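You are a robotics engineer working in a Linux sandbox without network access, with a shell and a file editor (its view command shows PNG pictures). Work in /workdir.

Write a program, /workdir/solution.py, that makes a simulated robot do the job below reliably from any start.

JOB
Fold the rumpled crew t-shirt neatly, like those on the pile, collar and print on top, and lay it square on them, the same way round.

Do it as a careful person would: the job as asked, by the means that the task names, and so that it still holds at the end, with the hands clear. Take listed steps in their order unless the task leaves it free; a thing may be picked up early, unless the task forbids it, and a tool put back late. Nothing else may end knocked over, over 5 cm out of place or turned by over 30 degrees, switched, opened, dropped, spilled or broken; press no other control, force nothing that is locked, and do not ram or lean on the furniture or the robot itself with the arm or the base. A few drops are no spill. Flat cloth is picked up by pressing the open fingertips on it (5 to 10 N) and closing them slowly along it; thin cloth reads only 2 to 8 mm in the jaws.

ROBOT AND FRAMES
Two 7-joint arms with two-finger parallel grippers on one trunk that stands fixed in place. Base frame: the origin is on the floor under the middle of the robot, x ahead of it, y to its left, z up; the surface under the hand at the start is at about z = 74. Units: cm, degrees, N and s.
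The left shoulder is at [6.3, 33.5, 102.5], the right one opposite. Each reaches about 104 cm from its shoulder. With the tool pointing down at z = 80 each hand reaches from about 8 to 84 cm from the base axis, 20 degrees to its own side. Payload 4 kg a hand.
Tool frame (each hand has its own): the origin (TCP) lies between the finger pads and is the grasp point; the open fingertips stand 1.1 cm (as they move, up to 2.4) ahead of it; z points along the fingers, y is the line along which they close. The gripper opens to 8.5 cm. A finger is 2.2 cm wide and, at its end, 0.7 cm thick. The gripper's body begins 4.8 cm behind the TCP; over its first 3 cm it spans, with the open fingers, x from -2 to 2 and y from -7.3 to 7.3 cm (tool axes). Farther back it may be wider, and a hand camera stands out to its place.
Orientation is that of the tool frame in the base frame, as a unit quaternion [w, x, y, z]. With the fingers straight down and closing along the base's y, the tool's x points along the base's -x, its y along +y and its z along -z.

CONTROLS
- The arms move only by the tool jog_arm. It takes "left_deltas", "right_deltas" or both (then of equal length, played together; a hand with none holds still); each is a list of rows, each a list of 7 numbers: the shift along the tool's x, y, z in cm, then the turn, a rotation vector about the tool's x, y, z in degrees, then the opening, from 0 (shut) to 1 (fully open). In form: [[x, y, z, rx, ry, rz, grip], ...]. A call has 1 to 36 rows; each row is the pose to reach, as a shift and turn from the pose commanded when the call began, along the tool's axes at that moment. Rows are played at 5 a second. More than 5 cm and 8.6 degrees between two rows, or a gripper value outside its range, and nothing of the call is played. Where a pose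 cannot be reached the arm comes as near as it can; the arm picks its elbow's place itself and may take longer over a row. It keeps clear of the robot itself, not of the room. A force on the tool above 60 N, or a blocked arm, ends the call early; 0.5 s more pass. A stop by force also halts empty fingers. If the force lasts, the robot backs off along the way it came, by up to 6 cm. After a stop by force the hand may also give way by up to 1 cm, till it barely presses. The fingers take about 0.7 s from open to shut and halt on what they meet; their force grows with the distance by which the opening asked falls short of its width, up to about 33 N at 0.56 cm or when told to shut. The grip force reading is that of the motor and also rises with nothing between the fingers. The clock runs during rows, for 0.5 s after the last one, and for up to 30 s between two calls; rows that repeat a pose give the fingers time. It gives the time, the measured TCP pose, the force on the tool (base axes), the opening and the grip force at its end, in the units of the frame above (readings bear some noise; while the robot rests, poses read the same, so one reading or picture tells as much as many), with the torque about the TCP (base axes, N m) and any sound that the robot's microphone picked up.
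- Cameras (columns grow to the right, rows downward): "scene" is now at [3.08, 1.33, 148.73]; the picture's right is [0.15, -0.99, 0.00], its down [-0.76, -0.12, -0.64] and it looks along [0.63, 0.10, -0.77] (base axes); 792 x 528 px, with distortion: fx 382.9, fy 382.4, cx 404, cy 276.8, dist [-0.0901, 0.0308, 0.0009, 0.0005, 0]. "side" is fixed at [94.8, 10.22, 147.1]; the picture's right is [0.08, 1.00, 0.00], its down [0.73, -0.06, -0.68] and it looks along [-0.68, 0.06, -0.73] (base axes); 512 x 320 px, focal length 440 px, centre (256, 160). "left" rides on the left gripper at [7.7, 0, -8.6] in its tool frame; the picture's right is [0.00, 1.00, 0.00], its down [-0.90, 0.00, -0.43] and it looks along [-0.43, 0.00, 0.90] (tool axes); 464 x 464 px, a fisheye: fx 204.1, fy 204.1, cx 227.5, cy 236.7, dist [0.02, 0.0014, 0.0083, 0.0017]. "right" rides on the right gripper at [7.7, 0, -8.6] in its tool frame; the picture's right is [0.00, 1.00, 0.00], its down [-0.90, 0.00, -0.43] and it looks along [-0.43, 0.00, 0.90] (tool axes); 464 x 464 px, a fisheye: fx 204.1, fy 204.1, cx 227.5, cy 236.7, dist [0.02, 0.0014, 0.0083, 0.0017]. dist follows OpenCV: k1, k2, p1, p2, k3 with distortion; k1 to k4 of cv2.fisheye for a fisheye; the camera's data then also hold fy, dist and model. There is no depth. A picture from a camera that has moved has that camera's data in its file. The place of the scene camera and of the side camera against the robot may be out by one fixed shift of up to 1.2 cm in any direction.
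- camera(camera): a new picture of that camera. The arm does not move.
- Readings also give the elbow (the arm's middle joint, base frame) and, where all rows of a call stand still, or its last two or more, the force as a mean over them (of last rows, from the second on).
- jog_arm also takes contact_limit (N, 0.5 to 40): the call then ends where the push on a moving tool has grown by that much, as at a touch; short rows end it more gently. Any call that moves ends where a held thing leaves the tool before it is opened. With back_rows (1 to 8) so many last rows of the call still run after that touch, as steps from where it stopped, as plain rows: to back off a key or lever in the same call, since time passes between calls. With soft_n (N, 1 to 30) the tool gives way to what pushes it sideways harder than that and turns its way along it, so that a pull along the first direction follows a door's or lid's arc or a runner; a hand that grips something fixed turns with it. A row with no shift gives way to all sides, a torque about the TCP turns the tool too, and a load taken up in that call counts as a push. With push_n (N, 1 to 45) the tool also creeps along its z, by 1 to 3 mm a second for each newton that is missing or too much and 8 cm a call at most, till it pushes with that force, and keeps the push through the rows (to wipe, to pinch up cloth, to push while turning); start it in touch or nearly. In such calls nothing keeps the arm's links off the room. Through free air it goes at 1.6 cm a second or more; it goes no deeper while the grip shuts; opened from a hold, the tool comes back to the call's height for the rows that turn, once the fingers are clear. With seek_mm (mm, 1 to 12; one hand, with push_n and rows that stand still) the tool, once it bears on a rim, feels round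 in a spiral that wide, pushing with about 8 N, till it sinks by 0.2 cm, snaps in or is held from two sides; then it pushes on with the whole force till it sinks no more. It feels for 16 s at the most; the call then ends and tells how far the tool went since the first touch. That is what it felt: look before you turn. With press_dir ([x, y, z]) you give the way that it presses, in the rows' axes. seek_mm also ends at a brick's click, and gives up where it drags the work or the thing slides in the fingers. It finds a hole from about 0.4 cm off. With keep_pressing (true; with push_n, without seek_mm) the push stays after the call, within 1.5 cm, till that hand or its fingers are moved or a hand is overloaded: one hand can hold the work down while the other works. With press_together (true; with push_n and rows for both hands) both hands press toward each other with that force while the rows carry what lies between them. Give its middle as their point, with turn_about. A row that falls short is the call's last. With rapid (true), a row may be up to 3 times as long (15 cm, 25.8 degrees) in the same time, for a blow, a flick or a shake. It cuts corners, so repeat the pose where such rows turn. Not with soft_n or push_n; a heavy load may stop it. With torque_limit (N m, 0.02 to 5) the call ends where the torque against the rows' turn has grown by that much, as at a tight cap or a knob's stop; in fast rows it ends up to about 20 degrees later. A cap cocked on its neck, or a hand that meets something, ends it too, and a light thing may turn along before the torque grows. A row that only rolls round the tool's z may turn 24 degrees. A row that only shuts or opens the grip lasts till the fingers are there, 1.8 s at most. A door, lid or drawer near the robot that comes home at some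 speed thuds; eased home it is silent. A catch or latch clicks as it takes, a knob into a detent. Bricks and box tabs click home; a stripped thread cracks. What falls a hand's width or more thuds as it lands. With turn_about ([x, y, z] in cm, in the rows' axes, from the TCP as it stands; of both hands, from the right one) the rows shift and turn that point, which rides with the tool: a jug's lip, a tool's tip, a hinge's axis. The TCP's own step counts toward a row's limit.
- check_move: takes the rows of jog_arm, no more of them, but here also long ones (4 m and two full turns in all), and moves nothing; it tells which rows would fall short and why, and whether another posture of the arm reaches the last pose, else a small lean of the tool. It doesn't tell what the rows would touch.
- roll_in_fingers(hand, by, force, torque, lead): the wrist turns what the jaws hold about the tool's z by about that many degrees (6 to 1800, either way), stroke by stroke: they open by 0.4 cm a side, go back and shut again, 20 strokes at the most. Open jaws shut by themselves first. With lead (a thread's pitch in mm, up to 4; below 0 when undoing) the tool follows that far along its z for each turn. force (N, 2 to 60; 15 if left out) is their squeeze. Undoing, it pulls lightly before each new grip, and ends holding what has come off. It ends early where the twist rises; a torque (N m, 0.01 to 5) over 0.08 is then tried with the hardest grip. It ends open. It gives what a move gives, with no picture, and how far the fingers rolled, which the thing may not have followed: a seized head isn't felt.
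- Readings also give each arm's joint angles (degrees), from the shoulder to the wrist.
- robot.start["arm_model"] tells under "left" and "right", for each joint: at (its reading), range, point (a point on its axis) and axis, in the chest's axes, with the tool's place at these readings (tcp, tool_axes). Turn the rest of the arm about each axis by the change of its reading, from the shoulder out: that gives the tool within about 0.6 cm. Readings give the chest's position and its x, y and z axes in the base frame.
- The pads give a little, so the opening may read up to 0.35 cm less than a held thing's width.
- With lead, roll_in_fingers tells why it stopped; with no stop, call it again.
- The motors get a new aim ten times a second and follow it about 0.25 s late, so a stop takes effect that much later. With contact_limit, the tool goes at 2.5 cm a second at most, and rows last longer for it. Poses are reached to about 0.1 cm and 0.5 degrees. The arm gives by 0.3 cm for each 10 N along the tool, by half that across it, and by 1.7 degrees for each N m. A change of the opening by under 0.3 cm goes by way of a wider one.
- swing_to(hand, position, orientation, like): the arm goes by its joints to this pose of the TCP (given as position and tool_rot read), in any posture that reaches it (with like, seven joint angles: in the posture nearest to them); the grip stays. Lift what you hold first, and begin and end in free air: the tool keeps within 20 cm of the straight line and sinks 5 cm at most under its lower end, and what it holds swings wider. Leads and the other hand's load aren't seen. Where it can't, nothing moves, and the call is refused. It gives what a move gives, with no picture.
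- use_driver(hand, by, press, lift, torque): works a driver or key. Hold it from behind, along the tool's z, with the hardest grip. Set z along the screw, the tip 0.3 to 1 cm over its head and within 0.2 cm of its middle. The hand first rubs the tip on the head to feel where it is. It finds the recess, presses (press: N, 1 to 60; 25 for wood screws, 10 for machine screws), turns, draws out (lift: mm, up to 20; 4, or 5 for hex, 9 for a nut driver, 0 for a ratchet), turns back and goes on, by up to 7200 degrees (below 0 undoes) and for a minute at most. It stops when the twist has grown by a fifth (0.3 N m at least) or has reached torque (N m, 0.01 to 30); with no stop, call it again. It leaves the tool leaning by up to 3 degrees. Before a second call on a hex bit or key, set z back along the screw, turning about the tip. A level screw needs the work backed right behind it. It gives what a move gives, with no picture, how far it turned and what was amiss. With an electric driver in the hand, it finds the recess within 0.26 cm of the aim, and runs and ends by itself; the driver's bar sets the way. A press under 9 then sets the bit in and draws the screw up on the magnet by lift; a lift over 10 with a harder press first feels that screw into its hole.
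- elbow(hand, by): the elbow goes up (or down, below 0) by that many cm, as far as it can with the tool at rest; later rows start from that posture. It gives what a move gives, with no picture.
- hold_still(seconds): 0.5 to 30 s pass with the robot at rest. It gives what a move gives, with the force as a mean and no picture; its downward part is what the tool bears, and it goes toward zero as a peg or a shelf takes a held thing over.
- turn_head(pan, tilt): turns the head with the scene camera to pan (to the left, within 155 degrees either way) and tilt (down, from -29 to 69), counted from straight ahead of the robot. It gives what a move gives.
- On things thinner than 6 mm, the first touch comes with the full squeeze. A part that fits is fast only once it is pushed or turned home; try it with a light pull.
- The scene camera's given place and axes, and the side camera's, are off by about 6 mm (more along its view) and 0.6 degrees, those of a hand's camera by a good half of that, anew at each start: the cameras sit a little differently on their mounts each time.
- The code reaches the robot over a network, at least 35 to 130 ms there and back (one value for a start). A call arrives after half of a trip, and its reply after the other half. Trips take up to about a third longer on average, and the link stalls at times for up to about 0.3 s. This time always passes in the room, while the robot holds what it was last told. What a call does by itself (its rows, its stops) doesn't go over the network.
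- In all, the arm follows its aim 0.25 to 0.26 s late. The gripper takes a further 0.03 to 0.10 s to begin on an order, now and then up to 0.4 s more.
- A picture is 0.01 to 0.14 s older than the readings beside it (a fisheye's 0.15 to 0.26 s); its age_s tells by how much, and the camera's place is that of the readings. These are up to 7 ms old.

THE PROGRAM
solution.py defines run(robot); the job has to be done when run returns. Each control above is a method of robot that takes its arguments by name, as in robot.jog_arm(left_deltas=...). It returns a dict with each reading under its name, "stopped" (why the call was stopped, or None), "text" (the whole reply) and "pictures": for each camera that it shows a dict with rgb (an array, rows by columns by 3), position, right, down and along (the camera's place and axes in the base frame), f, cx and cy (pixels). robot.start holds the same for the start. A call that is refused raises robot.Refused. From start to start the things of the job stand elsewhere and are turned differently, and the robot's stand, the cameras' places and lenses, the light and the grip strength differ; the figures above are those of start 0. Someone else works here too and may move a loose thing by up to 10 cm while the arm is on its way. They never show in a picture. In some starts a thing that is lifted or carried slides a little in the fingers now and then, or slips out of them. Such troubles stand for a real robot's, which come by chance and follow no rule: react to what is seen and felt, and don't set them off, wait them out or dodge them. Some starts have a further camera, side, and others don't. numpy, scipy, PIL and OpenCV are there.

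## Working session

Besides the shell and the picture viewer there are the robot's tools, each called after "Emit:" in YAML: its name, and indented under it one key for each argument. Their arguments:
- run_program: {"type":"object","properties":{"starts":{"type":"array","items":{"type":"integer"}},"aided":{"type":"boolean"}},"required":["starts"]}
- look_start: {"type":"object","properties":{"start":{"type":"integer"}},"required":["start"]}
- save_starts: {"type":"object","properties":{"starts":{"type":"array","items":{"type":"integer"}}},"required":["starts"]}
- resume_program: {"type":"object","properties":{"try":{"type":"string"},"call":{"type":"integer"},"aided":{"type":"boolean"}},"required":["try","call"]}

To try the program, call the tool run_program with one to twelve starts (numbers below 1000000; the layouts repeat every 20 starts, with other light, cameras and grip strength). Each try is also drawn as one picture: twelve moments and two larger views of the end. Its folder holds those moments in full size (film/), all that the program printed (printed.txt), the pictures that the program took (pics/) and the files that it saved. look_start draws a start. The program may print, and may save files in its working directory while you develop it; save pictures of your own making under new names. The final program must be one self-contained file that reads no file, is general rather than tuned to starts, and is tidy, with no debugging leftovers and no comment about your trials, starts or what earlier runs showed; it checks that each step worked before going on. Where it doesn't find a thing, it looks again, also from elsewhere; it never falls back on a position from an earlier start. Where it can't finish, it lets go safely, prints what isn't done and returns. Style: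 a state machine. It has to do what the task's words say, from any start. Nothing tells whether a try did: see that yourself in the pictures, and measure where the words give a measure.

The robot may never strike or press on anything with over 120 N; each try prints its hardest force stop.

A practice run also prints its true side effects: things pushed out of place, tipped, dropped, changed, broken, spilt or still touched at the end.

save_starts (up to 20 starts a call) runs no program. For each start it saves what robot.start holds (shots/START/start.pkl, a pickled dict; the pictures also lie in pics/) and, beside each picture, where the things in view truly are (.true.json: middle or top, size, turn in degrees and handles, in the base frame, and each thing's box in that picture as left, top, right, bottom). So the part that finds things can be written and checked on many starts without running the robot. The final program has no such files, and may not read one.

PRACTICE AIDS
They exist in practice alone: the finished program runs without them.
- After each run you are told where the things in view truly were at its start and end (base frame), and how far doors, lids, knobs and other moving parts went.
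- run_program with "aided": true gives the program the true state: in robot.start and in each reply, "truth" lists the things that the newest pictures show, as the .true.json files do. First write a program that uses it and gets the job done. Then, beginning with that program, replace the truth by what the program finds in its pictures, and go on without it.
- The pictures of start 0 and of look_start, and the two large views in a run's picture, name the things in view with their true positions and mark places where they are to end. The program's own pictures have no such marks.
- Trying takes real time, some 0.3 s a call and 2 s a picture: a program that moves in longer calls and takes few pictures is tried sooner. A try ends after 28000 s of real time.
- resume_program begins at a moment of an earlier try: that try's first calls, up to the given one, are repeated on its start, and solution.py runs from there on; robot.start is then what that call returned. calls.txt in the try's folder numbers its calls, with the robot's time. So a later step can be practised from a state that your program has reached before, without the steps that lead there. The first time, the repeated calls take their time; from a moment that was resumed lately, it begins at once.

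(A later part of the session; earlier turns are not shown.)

```bash
cd /workdir; cat dev/p2_arms.py; cat dev/devhooks.py
```

```text
# ---------------------------------------------------------------- moving the arms

SHOULDER = {hand: np.array([6.0, 33.2 * SIDE[hand], 102.5]) for hand in HANDS}
WRIST_TO_TCP, WRIST_REACH = 31.0, 68.5
FINGERS_DOWN = Rotation.from_quat([0, 1, 0, 0])
FULL_GAP, TIP_AHEAD, TIP_HALF_WIDTH = 8.5, 2.4, 1.1
ELBOW_LIMIT_Y = 45.0


def at(xy, z):
    return np.array([xy[0], xy[1], z], float)


def leaned(lean):
    """The turn that tips downward fingers toward the level vector lean, by its length in degrees."""
    return Rotation.from_rotvec([lean[1], -lean[0], 0], degrees=True)


def reach_lean(hand, position):
    """The least outward lean with which the arm comfortably reaches a place."""
    offset = np.asarray(position) - SHOULDER[hand]
    distance = np.linalg.norm(offset)
    corner = (distance ** 2 + WRIST_TO_TCP ** 2 - WRIST_REACH ** 2) / (2 * WRIST_TO_TCP * distance)
    lean = np.degrees(np.arctan2(np.hypot(*offset[:2]), -offset[2]) - np.arccos(np.clip(corner, -1, 0.96)))
    return max(0.0, lean, 1.35 * (position[2] - 112)) * unit(offset[:2])


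class Pose:
    """A hand's place, its yaw (at 180 the camera is on the far side), finger gap and lean.

    What is left out stays as it is; a lean left out follows from the reach.
    """

    def __init__(self, position=None, yaw=None, gap=None, lean=None):
        self.position, self.yaw, self.gap, self.lean = position, yaw, gap, lean

    def after(self, old, hand):
        position = old.position if self.position is None else np.asarray(self.position, float)
        lean = old.lean if self.position is None else reach_lean(hand, position)
        return Pose(position, old.yaw if self.yaw is None else self.yaw, old.gap if self.gap is None else self.gap,
                    lean if self.lean is None else np.asarray(self.lean, float))

    def rotation(self):
        return leaned(self.lean) * Rotation.from_euler("z", self.yaw, degrees=True) * FINGERS_DOWN

    def raised(self, by):
        """The same pose, drawn back along the fingers."""
        return Pose(self.position - by * self.rotation().apply([0, 0, 1]), self.yaw, self.gap, self.lean)

    def blend(self, goal, share, hand):
        position = self.position + share * (goal.position - self.position)
        extra = [pose.lean - reach_lean(hand, pose.position) for pose in (self, goal)]
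        return Pose(position, self.yaw + share * (goal.yaw - self.yaw), goal.gap,
                    reach_lean(hand, position) + (1 - share) * extra[0] + share * extra[1])


def touch_pose(hand, point, yaw, gap, least_lean=0, level=TABLE_Z):
    """A pose with both fingertips on a surface, as near to this yaw as the reach allows, or None."""
    for change in sorted(range(-90, 91, 10), key=abs):
        square = toward(yaw + change)
        square *= np.sign(square @ (point - SHOULDER[hand][:2]))
        for angle in range(least_lean, 39, 2):
            sin, cos = np.sin(np.radians(angle)), np.cos(np.radians(angle))
            pose = Pose(at(point - 1.2 * sin * square, level + TIP_AHEAD * cos + TIP_HALF_WIDTH * sin),
                        yaw + change, gap, angle * square)
            if np.linalg.norm(pose.raised(WRIST_TO_TCP).position - SHOULDER[hand]) <= WRIST_REACH + angle / 15:
                return pose
    return None


def nearest_yaw(closing, usual):
    """Of the two yaws that close the fingers along this heading, the one nearer to the usual one."""
    return (closing - usual) % 180 + usual - 90


class Arms:
    """Straight moves of one or both hands, and pinching cloth."""

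    def __init__(self, robot):
        self.robot, self.reading = robot, robot.start
        self.gap = dict.fromkeys(HANDS, FULL_GAP)

    def take(self, reading):
        self.reading = reading
        return reading

    def position(self, hand):
        return np.array(self.reading[hand + "_position"], float)

    def rotation(self, hand):
        return Rotation.from_quat(np.roll(self.reading[hand + "_tool_rot"], -1))

    def force(self, hand):
        return np.array(self.reading[hand + "_ft_force"], float)

    def pose(self, hand):
        fingers = self.rotation(hand).apply([0, 0, 1])
        lean = np.degrees(np.arccos(np.clip(-fingers[2], -1, 1))) * unit(fingers[:2])
        yaw = heading((leaned(lean).inv() * self.rotation(hand)).apply([-1, 0, 0])) % 360
        return Pose(self.position(hand), yaw, self.gap[hand], lean)

    def holds(self, hand):
        return self.gap[hand] == 0 and self.reading[hand + "_finger_gap"] > 0.08

    def swing(self, hand, pose, posture):
        pose = pose.after(self.pose(hand), hand)
        self.take(self.robot.swing_to(hand=hand, position=pose.position.tolist(), like=posture,
                                      orientation=np.roll(pose.rotation().as_quat(), 1).tolist()))

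    def move(self, *legs, step=4.5, **options):
        """Play legs like {"left": Pose(...)} one after another; tells whether they ran to the end."""
        hands = [hand for hand in HANDS if any(hand in leg for leg in legs)]
        now, path = {hand: self.pose(hand) for hand in hands}, []
        for leg in legs:
            goal = {hand: leg.get(hand, Pose()).after(now[hand], hand) for hand in hands}
            path += self.steps(now, goal, step)
            now = goal
        for first in range(0, len(path), 36):
            batch = path[first:first + 36]
            rows = {hand + "_deltas": [self.row(hand, poses[hand]) for poses in batch] for hand in hands}
            if self.take(self.robot.jog_arm(**rows, **options))["stopped"]:
                return False
            self.gap.update({hand: batch[-1][hand].gap for hand in hands})
        return True

    @staticmethod
    def steps(start, goal, step):
        """Poses from start to goal, spaced so that no row shifts or turns too far."""
        marks, effort = np.linspace(0, 1, 31), np.full(30, 1e-6)
        for hand in start:
            poses = [start[hand].blend(goal[hand], share, hand) for share in marks]
            shifts = np.linalg.norm(np.diff([pose.position for pose in poses], axis=0), axis=1)
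            turns = Rotation.concatenate([pose.rotation() for pose in poses])
            effort = np.maximum.reduce([effort, shifts / step, np.degrees((turns[:-1].inv() * turns[1:]).magnitude()) / 7.5])
        total = np.r_[0, np.cumsum(effort)]
        shares = np.interp(np.linspace(0, total[-1], int(np.ceil(total[-1])) + 1)[1:], total, marks)
        return [{hand: start[hand].blend(goal[hand], share, hand) for hand in start} for share in shares]

    def row(self, hand, pose):
        back = self.rotation(hand).inv()
        return [*back.apply(pose.position - self.position(hand)).tolist(),
                *(back * pose.rotation()).as_rotvec(degrees=True).tolist(), float(pose.gap) / FULL_GAP]

    def tuck_elbow(self):
        """Keep the left elbow up and away from the wall."""
        if self.reading["left_elbow"][1] > ELBOW_LIMIT_Y:
            self.take(self.robot.elbow(hand="left", by=15))

    def pinch(self, poses, force=7, clear=1.0):
        """Press the open fingertips on the cloth and close them along it; tells whether all hold."""
        def press(shares):
            self.take(self.robot.jog_arm(push_n=force, **{
                hand + "_deltas": [[0, 0, 0, 0, 0, 0, share * pose.gap / FULL_GAP] for share in shares]
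                for hand, pose in poses.items()}))

        if not self.move({hand: pose.raised(clear) for hand, pose in poses.items()}):
            return False
        for _ in range(4):
            press([1, 1, 1])
            if all(self.force(hand)[2] > 0.6 * force for hand in poses):
                break
        press([1, 0])
        self.gap.update(dict.fromkeys(poses, 0.0))
        return all(self.holds(hand) for hand in poses)

# ---- development hooks
import time,sys,traceback
from PIL import Image
LOG=open('log.txt','w')
def log(*a): print(*[np.round(x,2).tolist() if isinstance(x,(np.ndarray,float)) else x for x in a],file=LOG,flush=True)
class Logged:
    def __init__(s,robot):
        s._r=robot; s.start=robot.start; s.Refused=robot.Refused; s.t0=time.time(); s.T=None; s.n=0
    def __getattr__(s,name):
        def call(**kw):
            L=getattr(s._r,name)(**kw); s.n+=1
            f=sys._getframe(1); names=[]
            while f and len(names)<6: names.append(f.f_code.co_name); f=f.f_back
            tag='<'.join(n for n in names if n not in('move','run','work','<module>','<genexpr>','<dictcomp>','_run_code','look','_run_module_code','run_path'))[:40]
            if name=='camera': log(f"#{s.n} cam {kw['camera']} {tag}")
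            elif name!='check_move':
                log(f"#{s.n} {name[:5]} t={L['clock']:.1f} real={time.time()-s.t0:.0f} {tag}",*[f"| {h[0]} {np.round(L[h+'_position'],1).tolist()} F{L[h+'_ft_force']} gap {L[h+'_finger_gap']} q{[int(v) for v in L[h+'_joint angles']]}" for h in HANDS], f"ey={L['left_elbow'][1]:.0f}",('STOP '+L['stopped']) if L['stopped'] else '', 'SHORT '+L['text'][:200].replace('\n',' ') if any(w in L.get('text','') for w in('short','reach','clear of')) else '')
            for t in L.get('truth') or []:
                if 'neck' in t:
                    if name!='camera' and t!=s.T: log('      own',t['own_corners'],'neck',t['neck'],'open',t['lies_open'],'top',t['top_z'])
                    s.T=t
            return L
        return call
```

```bash
cd /workdir; cat dev/e5.py; cat dev/mk5.py; cat dev/dry5.py; cat dev/fake.py; cat dev/t9.py
```

```text
PARK={'left':Pose((48,40,124),180),'right':Pose((50,-37,120),180)}
POST={'left':[-12,8,-3,68,0,100,0],'right':[-50,22,-45,70,15,95,-10]}
INWARD={'left':270,'right':90}
def tips_at(h,p,yaw,extra=(0,0)):
    return Pose(np.array(p,float),yaw,None,reach_lean(h,p)+extra).raised(TIP_AHEAD)
class Bar:
    """Two hands that hold one line of the cloth."""
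    def __init__(s,arms,yaws=None,slack=0.):
        s.extra={h:np.zeros(2) for h in HANDS}
        s.a=arms; tips={h:arms.pose(h).raised(-TIP_AHEAD).position for h in HANDS}
        d=tips['left']-tips['right']; s.span=np.linalg.norm(d)-slack; s.angle=heading(d)-90
        if s.angle<-180: s.angle+=360
        s.centre=(tips['left']+tips['right'])/2
        s.yaws=yaws or {h:arms.pose(h).yaw-s.angle for h in HANDS}
    def leg(s,xy,z,angle,tilt=0):
        return {h:tips_at(h,at(np.array(xy)+SIDE[h]*s.span/2*toward(angle+90),z),s.yaws[h]+angle,tilt*toward(angle)+s.extra[h]) for h in HANDS}
    def carry(s,xy,z,angle,**k):
        n=int(abs(angle-s.angle)/20)+1; c=at(xy,z)
        legs=[s.leg((p:=s.centre+t*(c-s.centre))[:2],p[2],s.angle+t*(angle-s.angle)) for t in np.arange(1,n+1)/n]
        s.centre,s.angle=c,angle
        return s.a.move(*legs,**k)
    def lift(s,z): return s.carry(s.centre[:2],z,s.angle)
    def lay(s,origin,level,path,**k):
        legs=[s.leg(origin+p[0]*toward(s.angle),level+p[1],s.angle,*p[2:]) for p in path]
        s.centre=at(origin+path[-1][0]*toward(s.angle),level+path[-1][1])
        return s.a.move(*legs,**k)
class Exp:
    def __init__(s,robot,V):
        s.robot=robot; s.a=Arms(robot); s.V=V
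        s.cast={c:View.cast_of(p) for c,p in robot.start['pictures'].items()}
    def look(s,c='scene'):
        return View(s.robot.camera(camera=c)['pictures'][c],s.cast[c])
    def snap(s,*cams):
        for c in cams:
            if c in s.cast: s.look(c)
    def shape(s,c='scene',z=TABLE_Z+.3): return Shape(s.look(c),s.pile,z)
    def find_pile(s):
        cloth,orange,_=s.look('right').chart(PILE_Z)
        m=max(blobs(cloth,600),key=lambda b:(b&orange).sum())
        (cx,cy),(w,h),ang=cv2.minAreaRect(outline(m).astype('f4'))
        if h>w: w,h,ang=h,w,ang+90
        s.pile=Frame((cx,cy),(ang-90)%180+90); log('pile',cx,cy,w,h,s.pile.angle)
    def hover(s,poses,by=15):
        s.a.move({h:p.raised(by) for h,p in poses.items()}); s.a.tuck_elbow()
    def shift(s,h,far,xy,radius=16):
        P=s.shape(h).edge
        P=P[(np.linalg.norm(P-xy,axis=1)<radius)&(sample(far.unseen,P)<.3)]
        if len(P)<20: log('no edge'); return np.zeros(2)
        fit=optimize.least_squares(lambda d:np.r_[sample(far.depth,P-d)-.15,d*.5],np.zeros(2)+.01,loss='soft_l1',f_scale=.4)
        log('shift',fit.x,'rms',np.sqrt(np.mean(fit.fun[:-2]**2)),len(P)); return fit.x if np.linalg.norm(fit.x)<3.5 else np.zeros(2)
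    def pinch_tip(s,h,p,d,inset,gap=4.):
        yaw=nearest_yaw(heading(d),180+heading(p-SHOULDER[h][:2]))
        s.hover({h:touch_pose(h,p,yaw,gap)})
        q=s.shape(h,TABLE_Z+1).tip_near(p,d,5); log('tip',p,q)
        return s.a.pinch({h:touch_pose(h,q-inset*d,yaw,gap)})
    def pinch_pair(s,far,T,gap,force=7):
        s.hover({h:touch_pose(h,p,yaw,gap,*m) for h,(p,yaw,*m) in T.items()})
        poses={h:touch_pose(h,p+s.shift(h,far,p),yaw,gap,*m) for h,(p,yaw,*m) in T.items()}
        ok=s.a.pinch(poses,force); log('pair',ok,[(p.position.round(1).tolist(),round(p.yaw),p.lean.round().tolist()) for p in poses.values()]); return ok
    def release(s,hands,gap=4):
        a=s.a; a.move(*[{h:Pose(gap=gap) for h in hands}]*2,{h:Pose(a.pose(h).raised(12).position,lean=a.pose(h).lean) for h in hands})
    def park(s):
        s.a.move(PARK); s.a.tuck_elbow()
    def stage1(s):
        a=s.a
        views=[s.look(c) for c in('scene',*HANDS)]
        low,high=(np.all([Shape(v,s.pile,TABLE_Z+z).mask for v in views],0) for z in(.3,7))
        c=GRID[high if area(high)>30 else low].mean(0); P=GRID[low]; p=P[np.argmax(np.linalg.norm(P-c,axis=1))]; d=unit(p-c); log('heap',c,p)
        h,o='left','right'
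        if not s.pinch_tip(h,p,d,1.5): return log('first pinch missed')
        a.move({h:Pose(at(a.position(h),95))},{h:Pose((52,12,150),160),o:Pose(gap=4)},{h:Pose((60,43,119),180)})
        sh=s.shape(); d=np.array([0,-1.]); P=GRID[np.any(sh.parts,axis=0)&(GRID[...,0]<76)]; p=P[np.argmax(P@d)]
        d=unit(unit(p-P[np.linalg.norm(P-p,axis=1)<6].mean(0))+d)
        if not s.pinch_tip(o,p,d,1.2): return log('second pinch missed')
        span=np.linalg.norm(a.position(h)-a.position(o))
        def line(span,x=46,z=126): return {h:Pose((x,min(12,45-span/2)+SIDE[h]*span/2,z),180) for h in HANDS}
        a.move({o:Pose(at(a.position(o),90))},line(span))
        def pull(): return (a.force('right')[1]-a.force('left')[1])/2
        while pull()<2.2 and span<78 and a.holds('left') and a.holds('right'):
            span+=np.clip(66-span,3.5,6); a.move(line(span))
        log('span',span,pull())
        span-=max(0,pull()-1.2)*.8
        a.tuck_elbow(); s.snap('scene')
        a.move(line(span,40,124),line(span,82,85),line(span,88,77.5))
        s.release(HANDS,5); s.park(); return True
    def extent(s,sh,F,u):
        P=F.local(GRID[sh.mask]); P=P[np.abs(P[:,0]-u)<1]; return P[:,1].min(),P[:,1].max()
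    def work(s):
        a=s.a; V=s.V
        for h in HANDS: a.swing(h,PARK[h],POST[h])
        a.take(s.robot.turn_head(pan=3,tilt=46))
        s.find_pile()
        if not s.stage1(): return
        sh=s.shape(); F,e=find_collar(sh); log('collar',F.origin,F.angle,e,'orange',area(sh.print),'area',area(sh.mask))
        if e>.48: return
        U=V['U']; T={}
        for h in HANDS:
            n=F.angle-SIDE[h]*26
            T[h]=(F.world([SIDE[h]*U,collar_line(U)])+1.2*toward(n),INWARD[h]+n)
        if not s.pinch_pair(sh,T,3.5): return
        B=Bar(a,dict(left=260,right=100),V.get('slack',0.5))
        B.lift(98)
        (s.J if V['m']=='J' else s.L)(B)
        s.snap('scene','side','right')
    def J(s,B):
        a=s.a; V=s.V; al=V.get('al',40); C=np.array([57,17.])
        B.carry((56,14),137,0); B.carry(C-22*toward(al),137,al); s.snap('scene')
        B.lay(C,TABLE_Z,[(-17,55),(7,45),(17,29)],step=3.5); s.snap('scene','side')
        B.lay(C,TABLE_Z,[(15,26),(-7,5),(-9,1.5)],step=3)
        s.release(HANDS,3.5); s.park(); s.snap('side','left')
        sh=s.shape(); F,e=find_collar(sh); log('collar2',F.origin,F.angle,e)
        N=Frame(C-17.5*toward(al),al)
        if e>.5 or np.linalg.norm(F.origin-N.origin)>6: F=N; log('nominal')
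        u=-V['u']; v0,v1=s.extent(sh,F,u); log('extent',v0,v1,s.extent(sh,F,0))
        va,vb=V['va'],v1-V['vb']
        if not s.pinch_pair(sh,{'left':(F.world([u,vb]),F.angle),'right':(F.world([u,va]),F.angle+12,20)},V['gap'],V['N']): log('line missed')
        B=Bar(a,dict(left=90,right=95),0.); B.extra['right']=15*toward(50); B.lift(96); s.snap('scene'); B.extra=dict(left=np.array([0,-12.]),right=np.array([0,8.])); B.carry((58,12),128,10); s.snap('scene','side')
        O=s.pile.world([0,(va+vb)/2-v1/2]); ang=s.pile.angle-90
        B.carry((54,-4),131,70); B.carry(O+9*toward(ang),PILE_Z+52,ang); a.take(s.robot.hold_still(seconds=1.)); s.snap('scene','side')
        B.lay(O,PILE_Z,[(7,47),(-14,29)],step=3); s.snap('scene','side')
        t=V['tilt']
        B.lay(O,PILE_Z,[(-12,26),(10,7,t),(13.5,2.5,t)],step=3); s.snap('scene','side')
        s.release(HANDS,3.5); s.park()
    def L(s,B):
        a=s.a; V=s.V; al=22; N=Frame((35,6),al)
        B.carry((66,14),138,0); B.carry(N.world([0,55]),137,al); s.snap('scene')
        B.lay(N.origin,TABLE_Z,[(54,56),(12,11),(8,6),(8,1.3)],step=4)
        s.release(HANDS,3.5); s.park(); s.snap('side','left')
        sh=s.shape(); F,e=find_collar(sh); log('collar2',F.origin,F.angle,e)
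        if e>.5 or np.linalg.norm(F.origin-N.origin)>6: F=N; log('nominal')
        u=V['u']; v0,v1=s.extent(sh,F,u); log('extent',v0,v1,s.extent(sh,F,0))
        va,vb=V['va'],v1-V['vb']
        while touch_pose('left',F.world([u,vb+2]),180,4) is None: vb-=1
        if not s.pinch_pair(sh,{'left':(F.world([u,vb]),F.angle+180),'right':(F.world([u,va]),F.angle+205,20)},V['gap'],V['N']): log('line missed')
        B=Bar(a,dict(left=270,right=275),-.5); B.extra['right']=15*toward(60); B.lift(96); B.extra['right']=np.zeros(2); ang=-22; O=np.array([60,16.])
        B.carry(O,126,-50); B.carry(O-9*toward(ang),TABLE_Z+53,ang); s.snap('scene','side')
        B.lay(O,TABLE_Z,[(-7,48),(15,29)],step=3); s.snap('scene','side')
        t=-V['tilt']
        B.lay(O,TABLE_Z,[(13,26),(-10,7,t),(-13.5,1.8,t)],step=3)
        s.release(HANDS,3.5); s.park(); s.snap('side','left')
        N=Frame(O-(va+vb)/2*toward(ang+90),ang+90)
        sh=s.shape(); F,e=find_collar(sh,11); log('collar3',F.origin,F.angle,e,N.origin)
        if e>.5 or np.linalg.norm(F.origin-N.origin)>6: F=N; log('nominal')
        pu,pv=V['pin']
        if not s.pinch_pair(sh,{h:(F.world([-SIDE[h]*pu,pv]),90+F.angle-SIDE[h]*20,0) for h in HANDS},4.,V['N']): log('pins missed')
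        B=Bar(a,dict(left=255,right=285),0.); B.extra['right']=15*toward(40); B.lift(98); B.extra['right']=np.zeros(2); ang=s.pile.angle-180; O=s.pile.origin
        B.carry((60,4),143,-20); s.snap('scene','side')
        B.carry(O+12*toward(ang),PILE_Z+65,ang,step=3.5); a.take(s.robot.hold_still(seconds=1.)); s.snap('scene','side')
        B.lay(O,PILE_Z,[(12,60),(-19,31)],step=3); s.snap('side')
        B.lay(O,PILE_Z,[(-17,27),(9,6),(17.5-pv,2.5)],step=3)
        s.release(HANDS,3.5); s.park()
def run(robot):
    V=VARIANTS.get(robot.start['pictures']['scene']['f']); log(V)
    try: Exp(Logged(robot),V).work()
    except Exception: log(traceback.format_exc()); print('crash')
import pickle
V={}
J=lambda **k:{**dict(m='J',U=22,u=13.5,va=8,vb=2.5,gap=4.5,N=9,tilt=-20),**k}
L=lambda **k:{**dict(m='L',U=22,u=14,va=5.5,vb=3,gap=4,N=9,tilt=-20,pin=(11,4.5)),**k}
spec={0:J(),1:J(),2:J(gap=6),3:J(tilt=0),4:J(va=6.5,vb=4),5:J(gap=3,U=23),6:J(U=20,tilt=-30),7:J(gap=6,va=7,vb=3.5,tilt=-10),8:J(gap=3,tilt=0,N=7),9:J(U=23,slack=0),10:J(U=21,va=9.5,vb=5),11:J(u=12.5,tilt=-30)}
for n,v in spec.items():
    f=pickle.load(open(f'../shots/{n}/start.pkl','rb'))['pictures']['scene']['f']; assert f not in V
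    V[f]=dict(n=n,**v)
open('../solution.py','w').write(''.join(open(x).read() for x in('p1_eyes.py','p2_arms.py','devhooks.py','e5.py'))+f'\nVARIANTS={V}\n')
import sys,numpy as np
from fake import *
n=int(sys.argv[1]); pile=[float(x) for x in sys.argv[2:5]]
G={}; exec(open('/workdir/solution.py').read(),G); E=G['Exp']; Frame=G['Frame']
class Sh:
    def __init__(s,c,*a):
        g=G['GRID']; s.mask=np.linalg.norm(g-c,axis=-1)<9; s.parts=[s.mask]; s.print=s.mask
    def tip_near(s,p,d,r): return p
G['Shape']=lambda *a:Sh(np.array([57,10]))
E.look=lambda s,c='scene':None
def fp(s): s.pile=Frame(pile[:2],180+pile[2])
E.find_pile=fp; E.shift=lambda *a:np.zeros(2)
q=[(Frame((62,30),-43),.2)]+[(Frame((0,0),0),1)]*5
G['find_collar']=lambda *a:q.pop(0)
E.extent=lambda s,*a:(3,35 if s.V['m']=='J' else 65)
G['run'](Fake(n,lambda c,s:None))
"""kinematic stand-in that replays recorded pictures, to catch crashes and unreachable rows"""
import pickle,sys,json
import numpy as np
from scipy.spatial.transform import Rotation as Rot
exec(open('/workdir/dev/kin.py').read())
from cam import load
class Fake:
    class Refused(Exception): pass
    def __init__(s,n,pics):
        s.start=pickle.load(open(f'/workdir/shots/{n}/start.pkl','rb')); s.L=dict(s.start); s.pics=pics; s.P={}
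        s.A={h:Arm(s.start['arm_model'][h],np.array(s.start['chest position'])) for h in ('left','right')}
        s.q={h:np.array(s.start[h+'_joint angles']) for h in s.A}
    def upd(s,h):
        p,R,P,_=s.A[h].fk(s.q[h]); s.L[h+'_position']=p.tolist(); x,y,z,w=Rot.from_matrix(R).as_quat(); s.L[h+'_tool_rot']=[w,x,y,z]; s.L[h+'_joint angles']=s.q[h].tolist(); s.L[h+'_elbow']=P[3].tolist(); s.P[h]=(np.vstack([P[1],P[3],P[5],p]),R)
        if P[3:,1].max()>51: print('  !! wall',h,P[3:,1].round())
    def jog_arm(s,rapid=False,**k):
        trace={}
        for h in s.A:
            rows=k.get(h+'_deltas')
            if not rows: continue
            assert len(rows)<=36
            p0=np.array(s.L[h+'_position']); w,x,y,z=s.L[h+'_tool_rot']; R0=Rot.from_quat([x,y,z,w]); prev=np.zeros(7)
            for r in rows:
                r=np.array(r); m=3 if rapid else 1
                assert np.linalg.norm(r[:3]-prev[:3])<=5*m and np.degrees((Rot.from_rotvec(prev[3:6],degrees=True).inv()*Rot.from_rotvec(r[3:6],degrees=True)).magnitude())<=8.6*m,(prev,r); prev=r
                q,e=s.A[h].ik(p0+R0.apply(r[:3]),R0*Rot.from_rotvec(r[3:6],degrees=True),s.q[h])
                if e>.5 or np.abs(q-s.q[h]).max()>25*m: print('  !! short/jump',h,round(e,1),(p0+R0.apply(r[:3])).round(),q.round(),np.abs(q-s.q[h]).max().round())
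                s.q[h]=q; s.upd(h); trace.setdefault(h,[]).append(s.P[h][0])
            s.L[h+'_finger_gap']=round(max(.4,8.5*rows[-1][6]),2); n=len(rows)
        d=np.linalg.norm(np.subtract(s.L['left_position'],s.L['right_position'])); t=max(0,d-74) if s.L['left_finger_gap']<1>s.L['right_finger_gap'] else 0
        s.L['left_ft_force']=[0,-round(t,1),0]; s.L['right_ft_force']=[0,round(t,1),0]
        if k.get('push_n'):
            for h in s.A: s.L[h+'_ft_force']=[0,0,7]
        if len(trace)==2 or trace and len(s.P)==2:
            seg=lambda P:np.vstack([np.linspace(a,b,12) for a,b in zip(P[:-1],P[1:])])[:-3]
            best=(99,)
            for i in range(n):
                Pl,Pr=[trace[h][i] if h in trace else s.P[h][0] for h in s.A]
                A,B=seg(Pl),seg(Pr); D=np.linalg.norm(A[:,None]-B,axis=-1); a,b=np.unravel_index(D.argmin(),D.shape)
                if D.min()<best[0]: best=(D.min().round(1),'L',round(a/12,1),A[a].round().tolist(),'R',round(b/12,1),B[b].round().tolist(),'tcp',Pl[-1].round().tolist(),'relbow',Pr[1].round().tolist())
            if best[0]<18: print('  !! arms near',*best)
        s.L['clock']+=n*.2+.7; return dict(s.L)
    def swing_to(s,hand,position,orientation,like):
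        s.q[hand]=s.A[hand].ik(np.array(position),Rot.from_quat(np.roll(orientation,-1)),like)[0]; s.upd(hand); s.L['clock']+=8; return dict(s.L)
    def camera(s,camera): return {**s.L,'pictures':{camera:s.pics(camera,s)}}
    def elbow(s,hand,by): print('  elbow call',np.round(s.L[hand+'_elbow'])); return dict(s.L)
    def turn_head(s,**k): s.L['clock']+=1.3; return dict(s.L)
    def hold_still(s,seconds): s.L['clock']+=seconds; return dict(s.L)
if __name__=='__main__':
    d='/workdir/runs/005_start11/pics/'
    seq={'scene':['007','019','037']+['050']*30,'left':['008','021','039']+['051']*30,'right':['006','009','011','040']+['086']*30}
    import glob
    def pics(c,s):
        if c=='side': return load(d+'000_scene')
        f=d+seq[c].pop(0)+'_'+c
        return load(f if glob.glob(f+'.png') else sorted(glob.glob(d+'*'+c+'.png'))[-1][:-4])
    G={}; exec(open('/workdir/solution.py').read(),G); G['run'](Fake(int(sys.argv[1]),pics))
import pickle,sys,re
exec(open('p1_eyes.py').read())
from cam import load
from pick import *
def shp(d,cam,tag,k=0,z=74.3):
    f=pick(d,cam,tag,k)
    if not f: return
    L=[l.split() for l in open(d+'/log.txt') if l.startswith('pile')][0]
    pile=Frame((float(L[1]),float(L[2])),float(L[5]))
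    return Shape(View(load(f[:-4]),View.cast_of(load(d+f'/pics/000_{cam}'))),pile,z)
def reg(near,far,xy):
    P=near.edge; P=P[(np.linalg.norm(P-xy,axis=1)<20)&(sample(far.unseen,P)<.3)]
    fit=optimize.least_squares(lambda d:np.r_[sample(far.depth,P-d)-.15,d*.3],np.zeros(2)+.01,loss='cauchy',f_scale=.5)
    r=fit.fun[:-2]; return fit.x.round(2).tolist(),round(float(np.mean(np.abs(r)<.6)),2),len(P)
if __name__=='__main__':
  for n in range(12):
    d=f'/workdir/runs/007_start{n}'
    sh=shp(d,'scene','shape'); F,e=find_collar(sh)
    us=np.arange(10,34,3.)
    print(n,round(e,2),'print',F.local(GRID[sh.print].mean(0)).round(1),round(area(sh.print)),'L',sample(sh.depth,F.world(np.c_[us,collar_line(us)])).round(1),'R',sample(sh.depth,F.world(np.c_[-us,collar_line(us)])).round(1))
    print('    ',[reg(shp(d,h,'shape<shift<pinch_pair'),sh,F.world([SIDE[h]*22,8])) for h in HANDS],end=' ')
    sh=shp(d,'scene','shape<J')
    if sh and n!=8: print([reg(shp(d,h,'shape<shift<pinch_pair<J'),sh,p) for h,p in zip(HANDS,((76,16),(58,0)))],end='')
    print()
```

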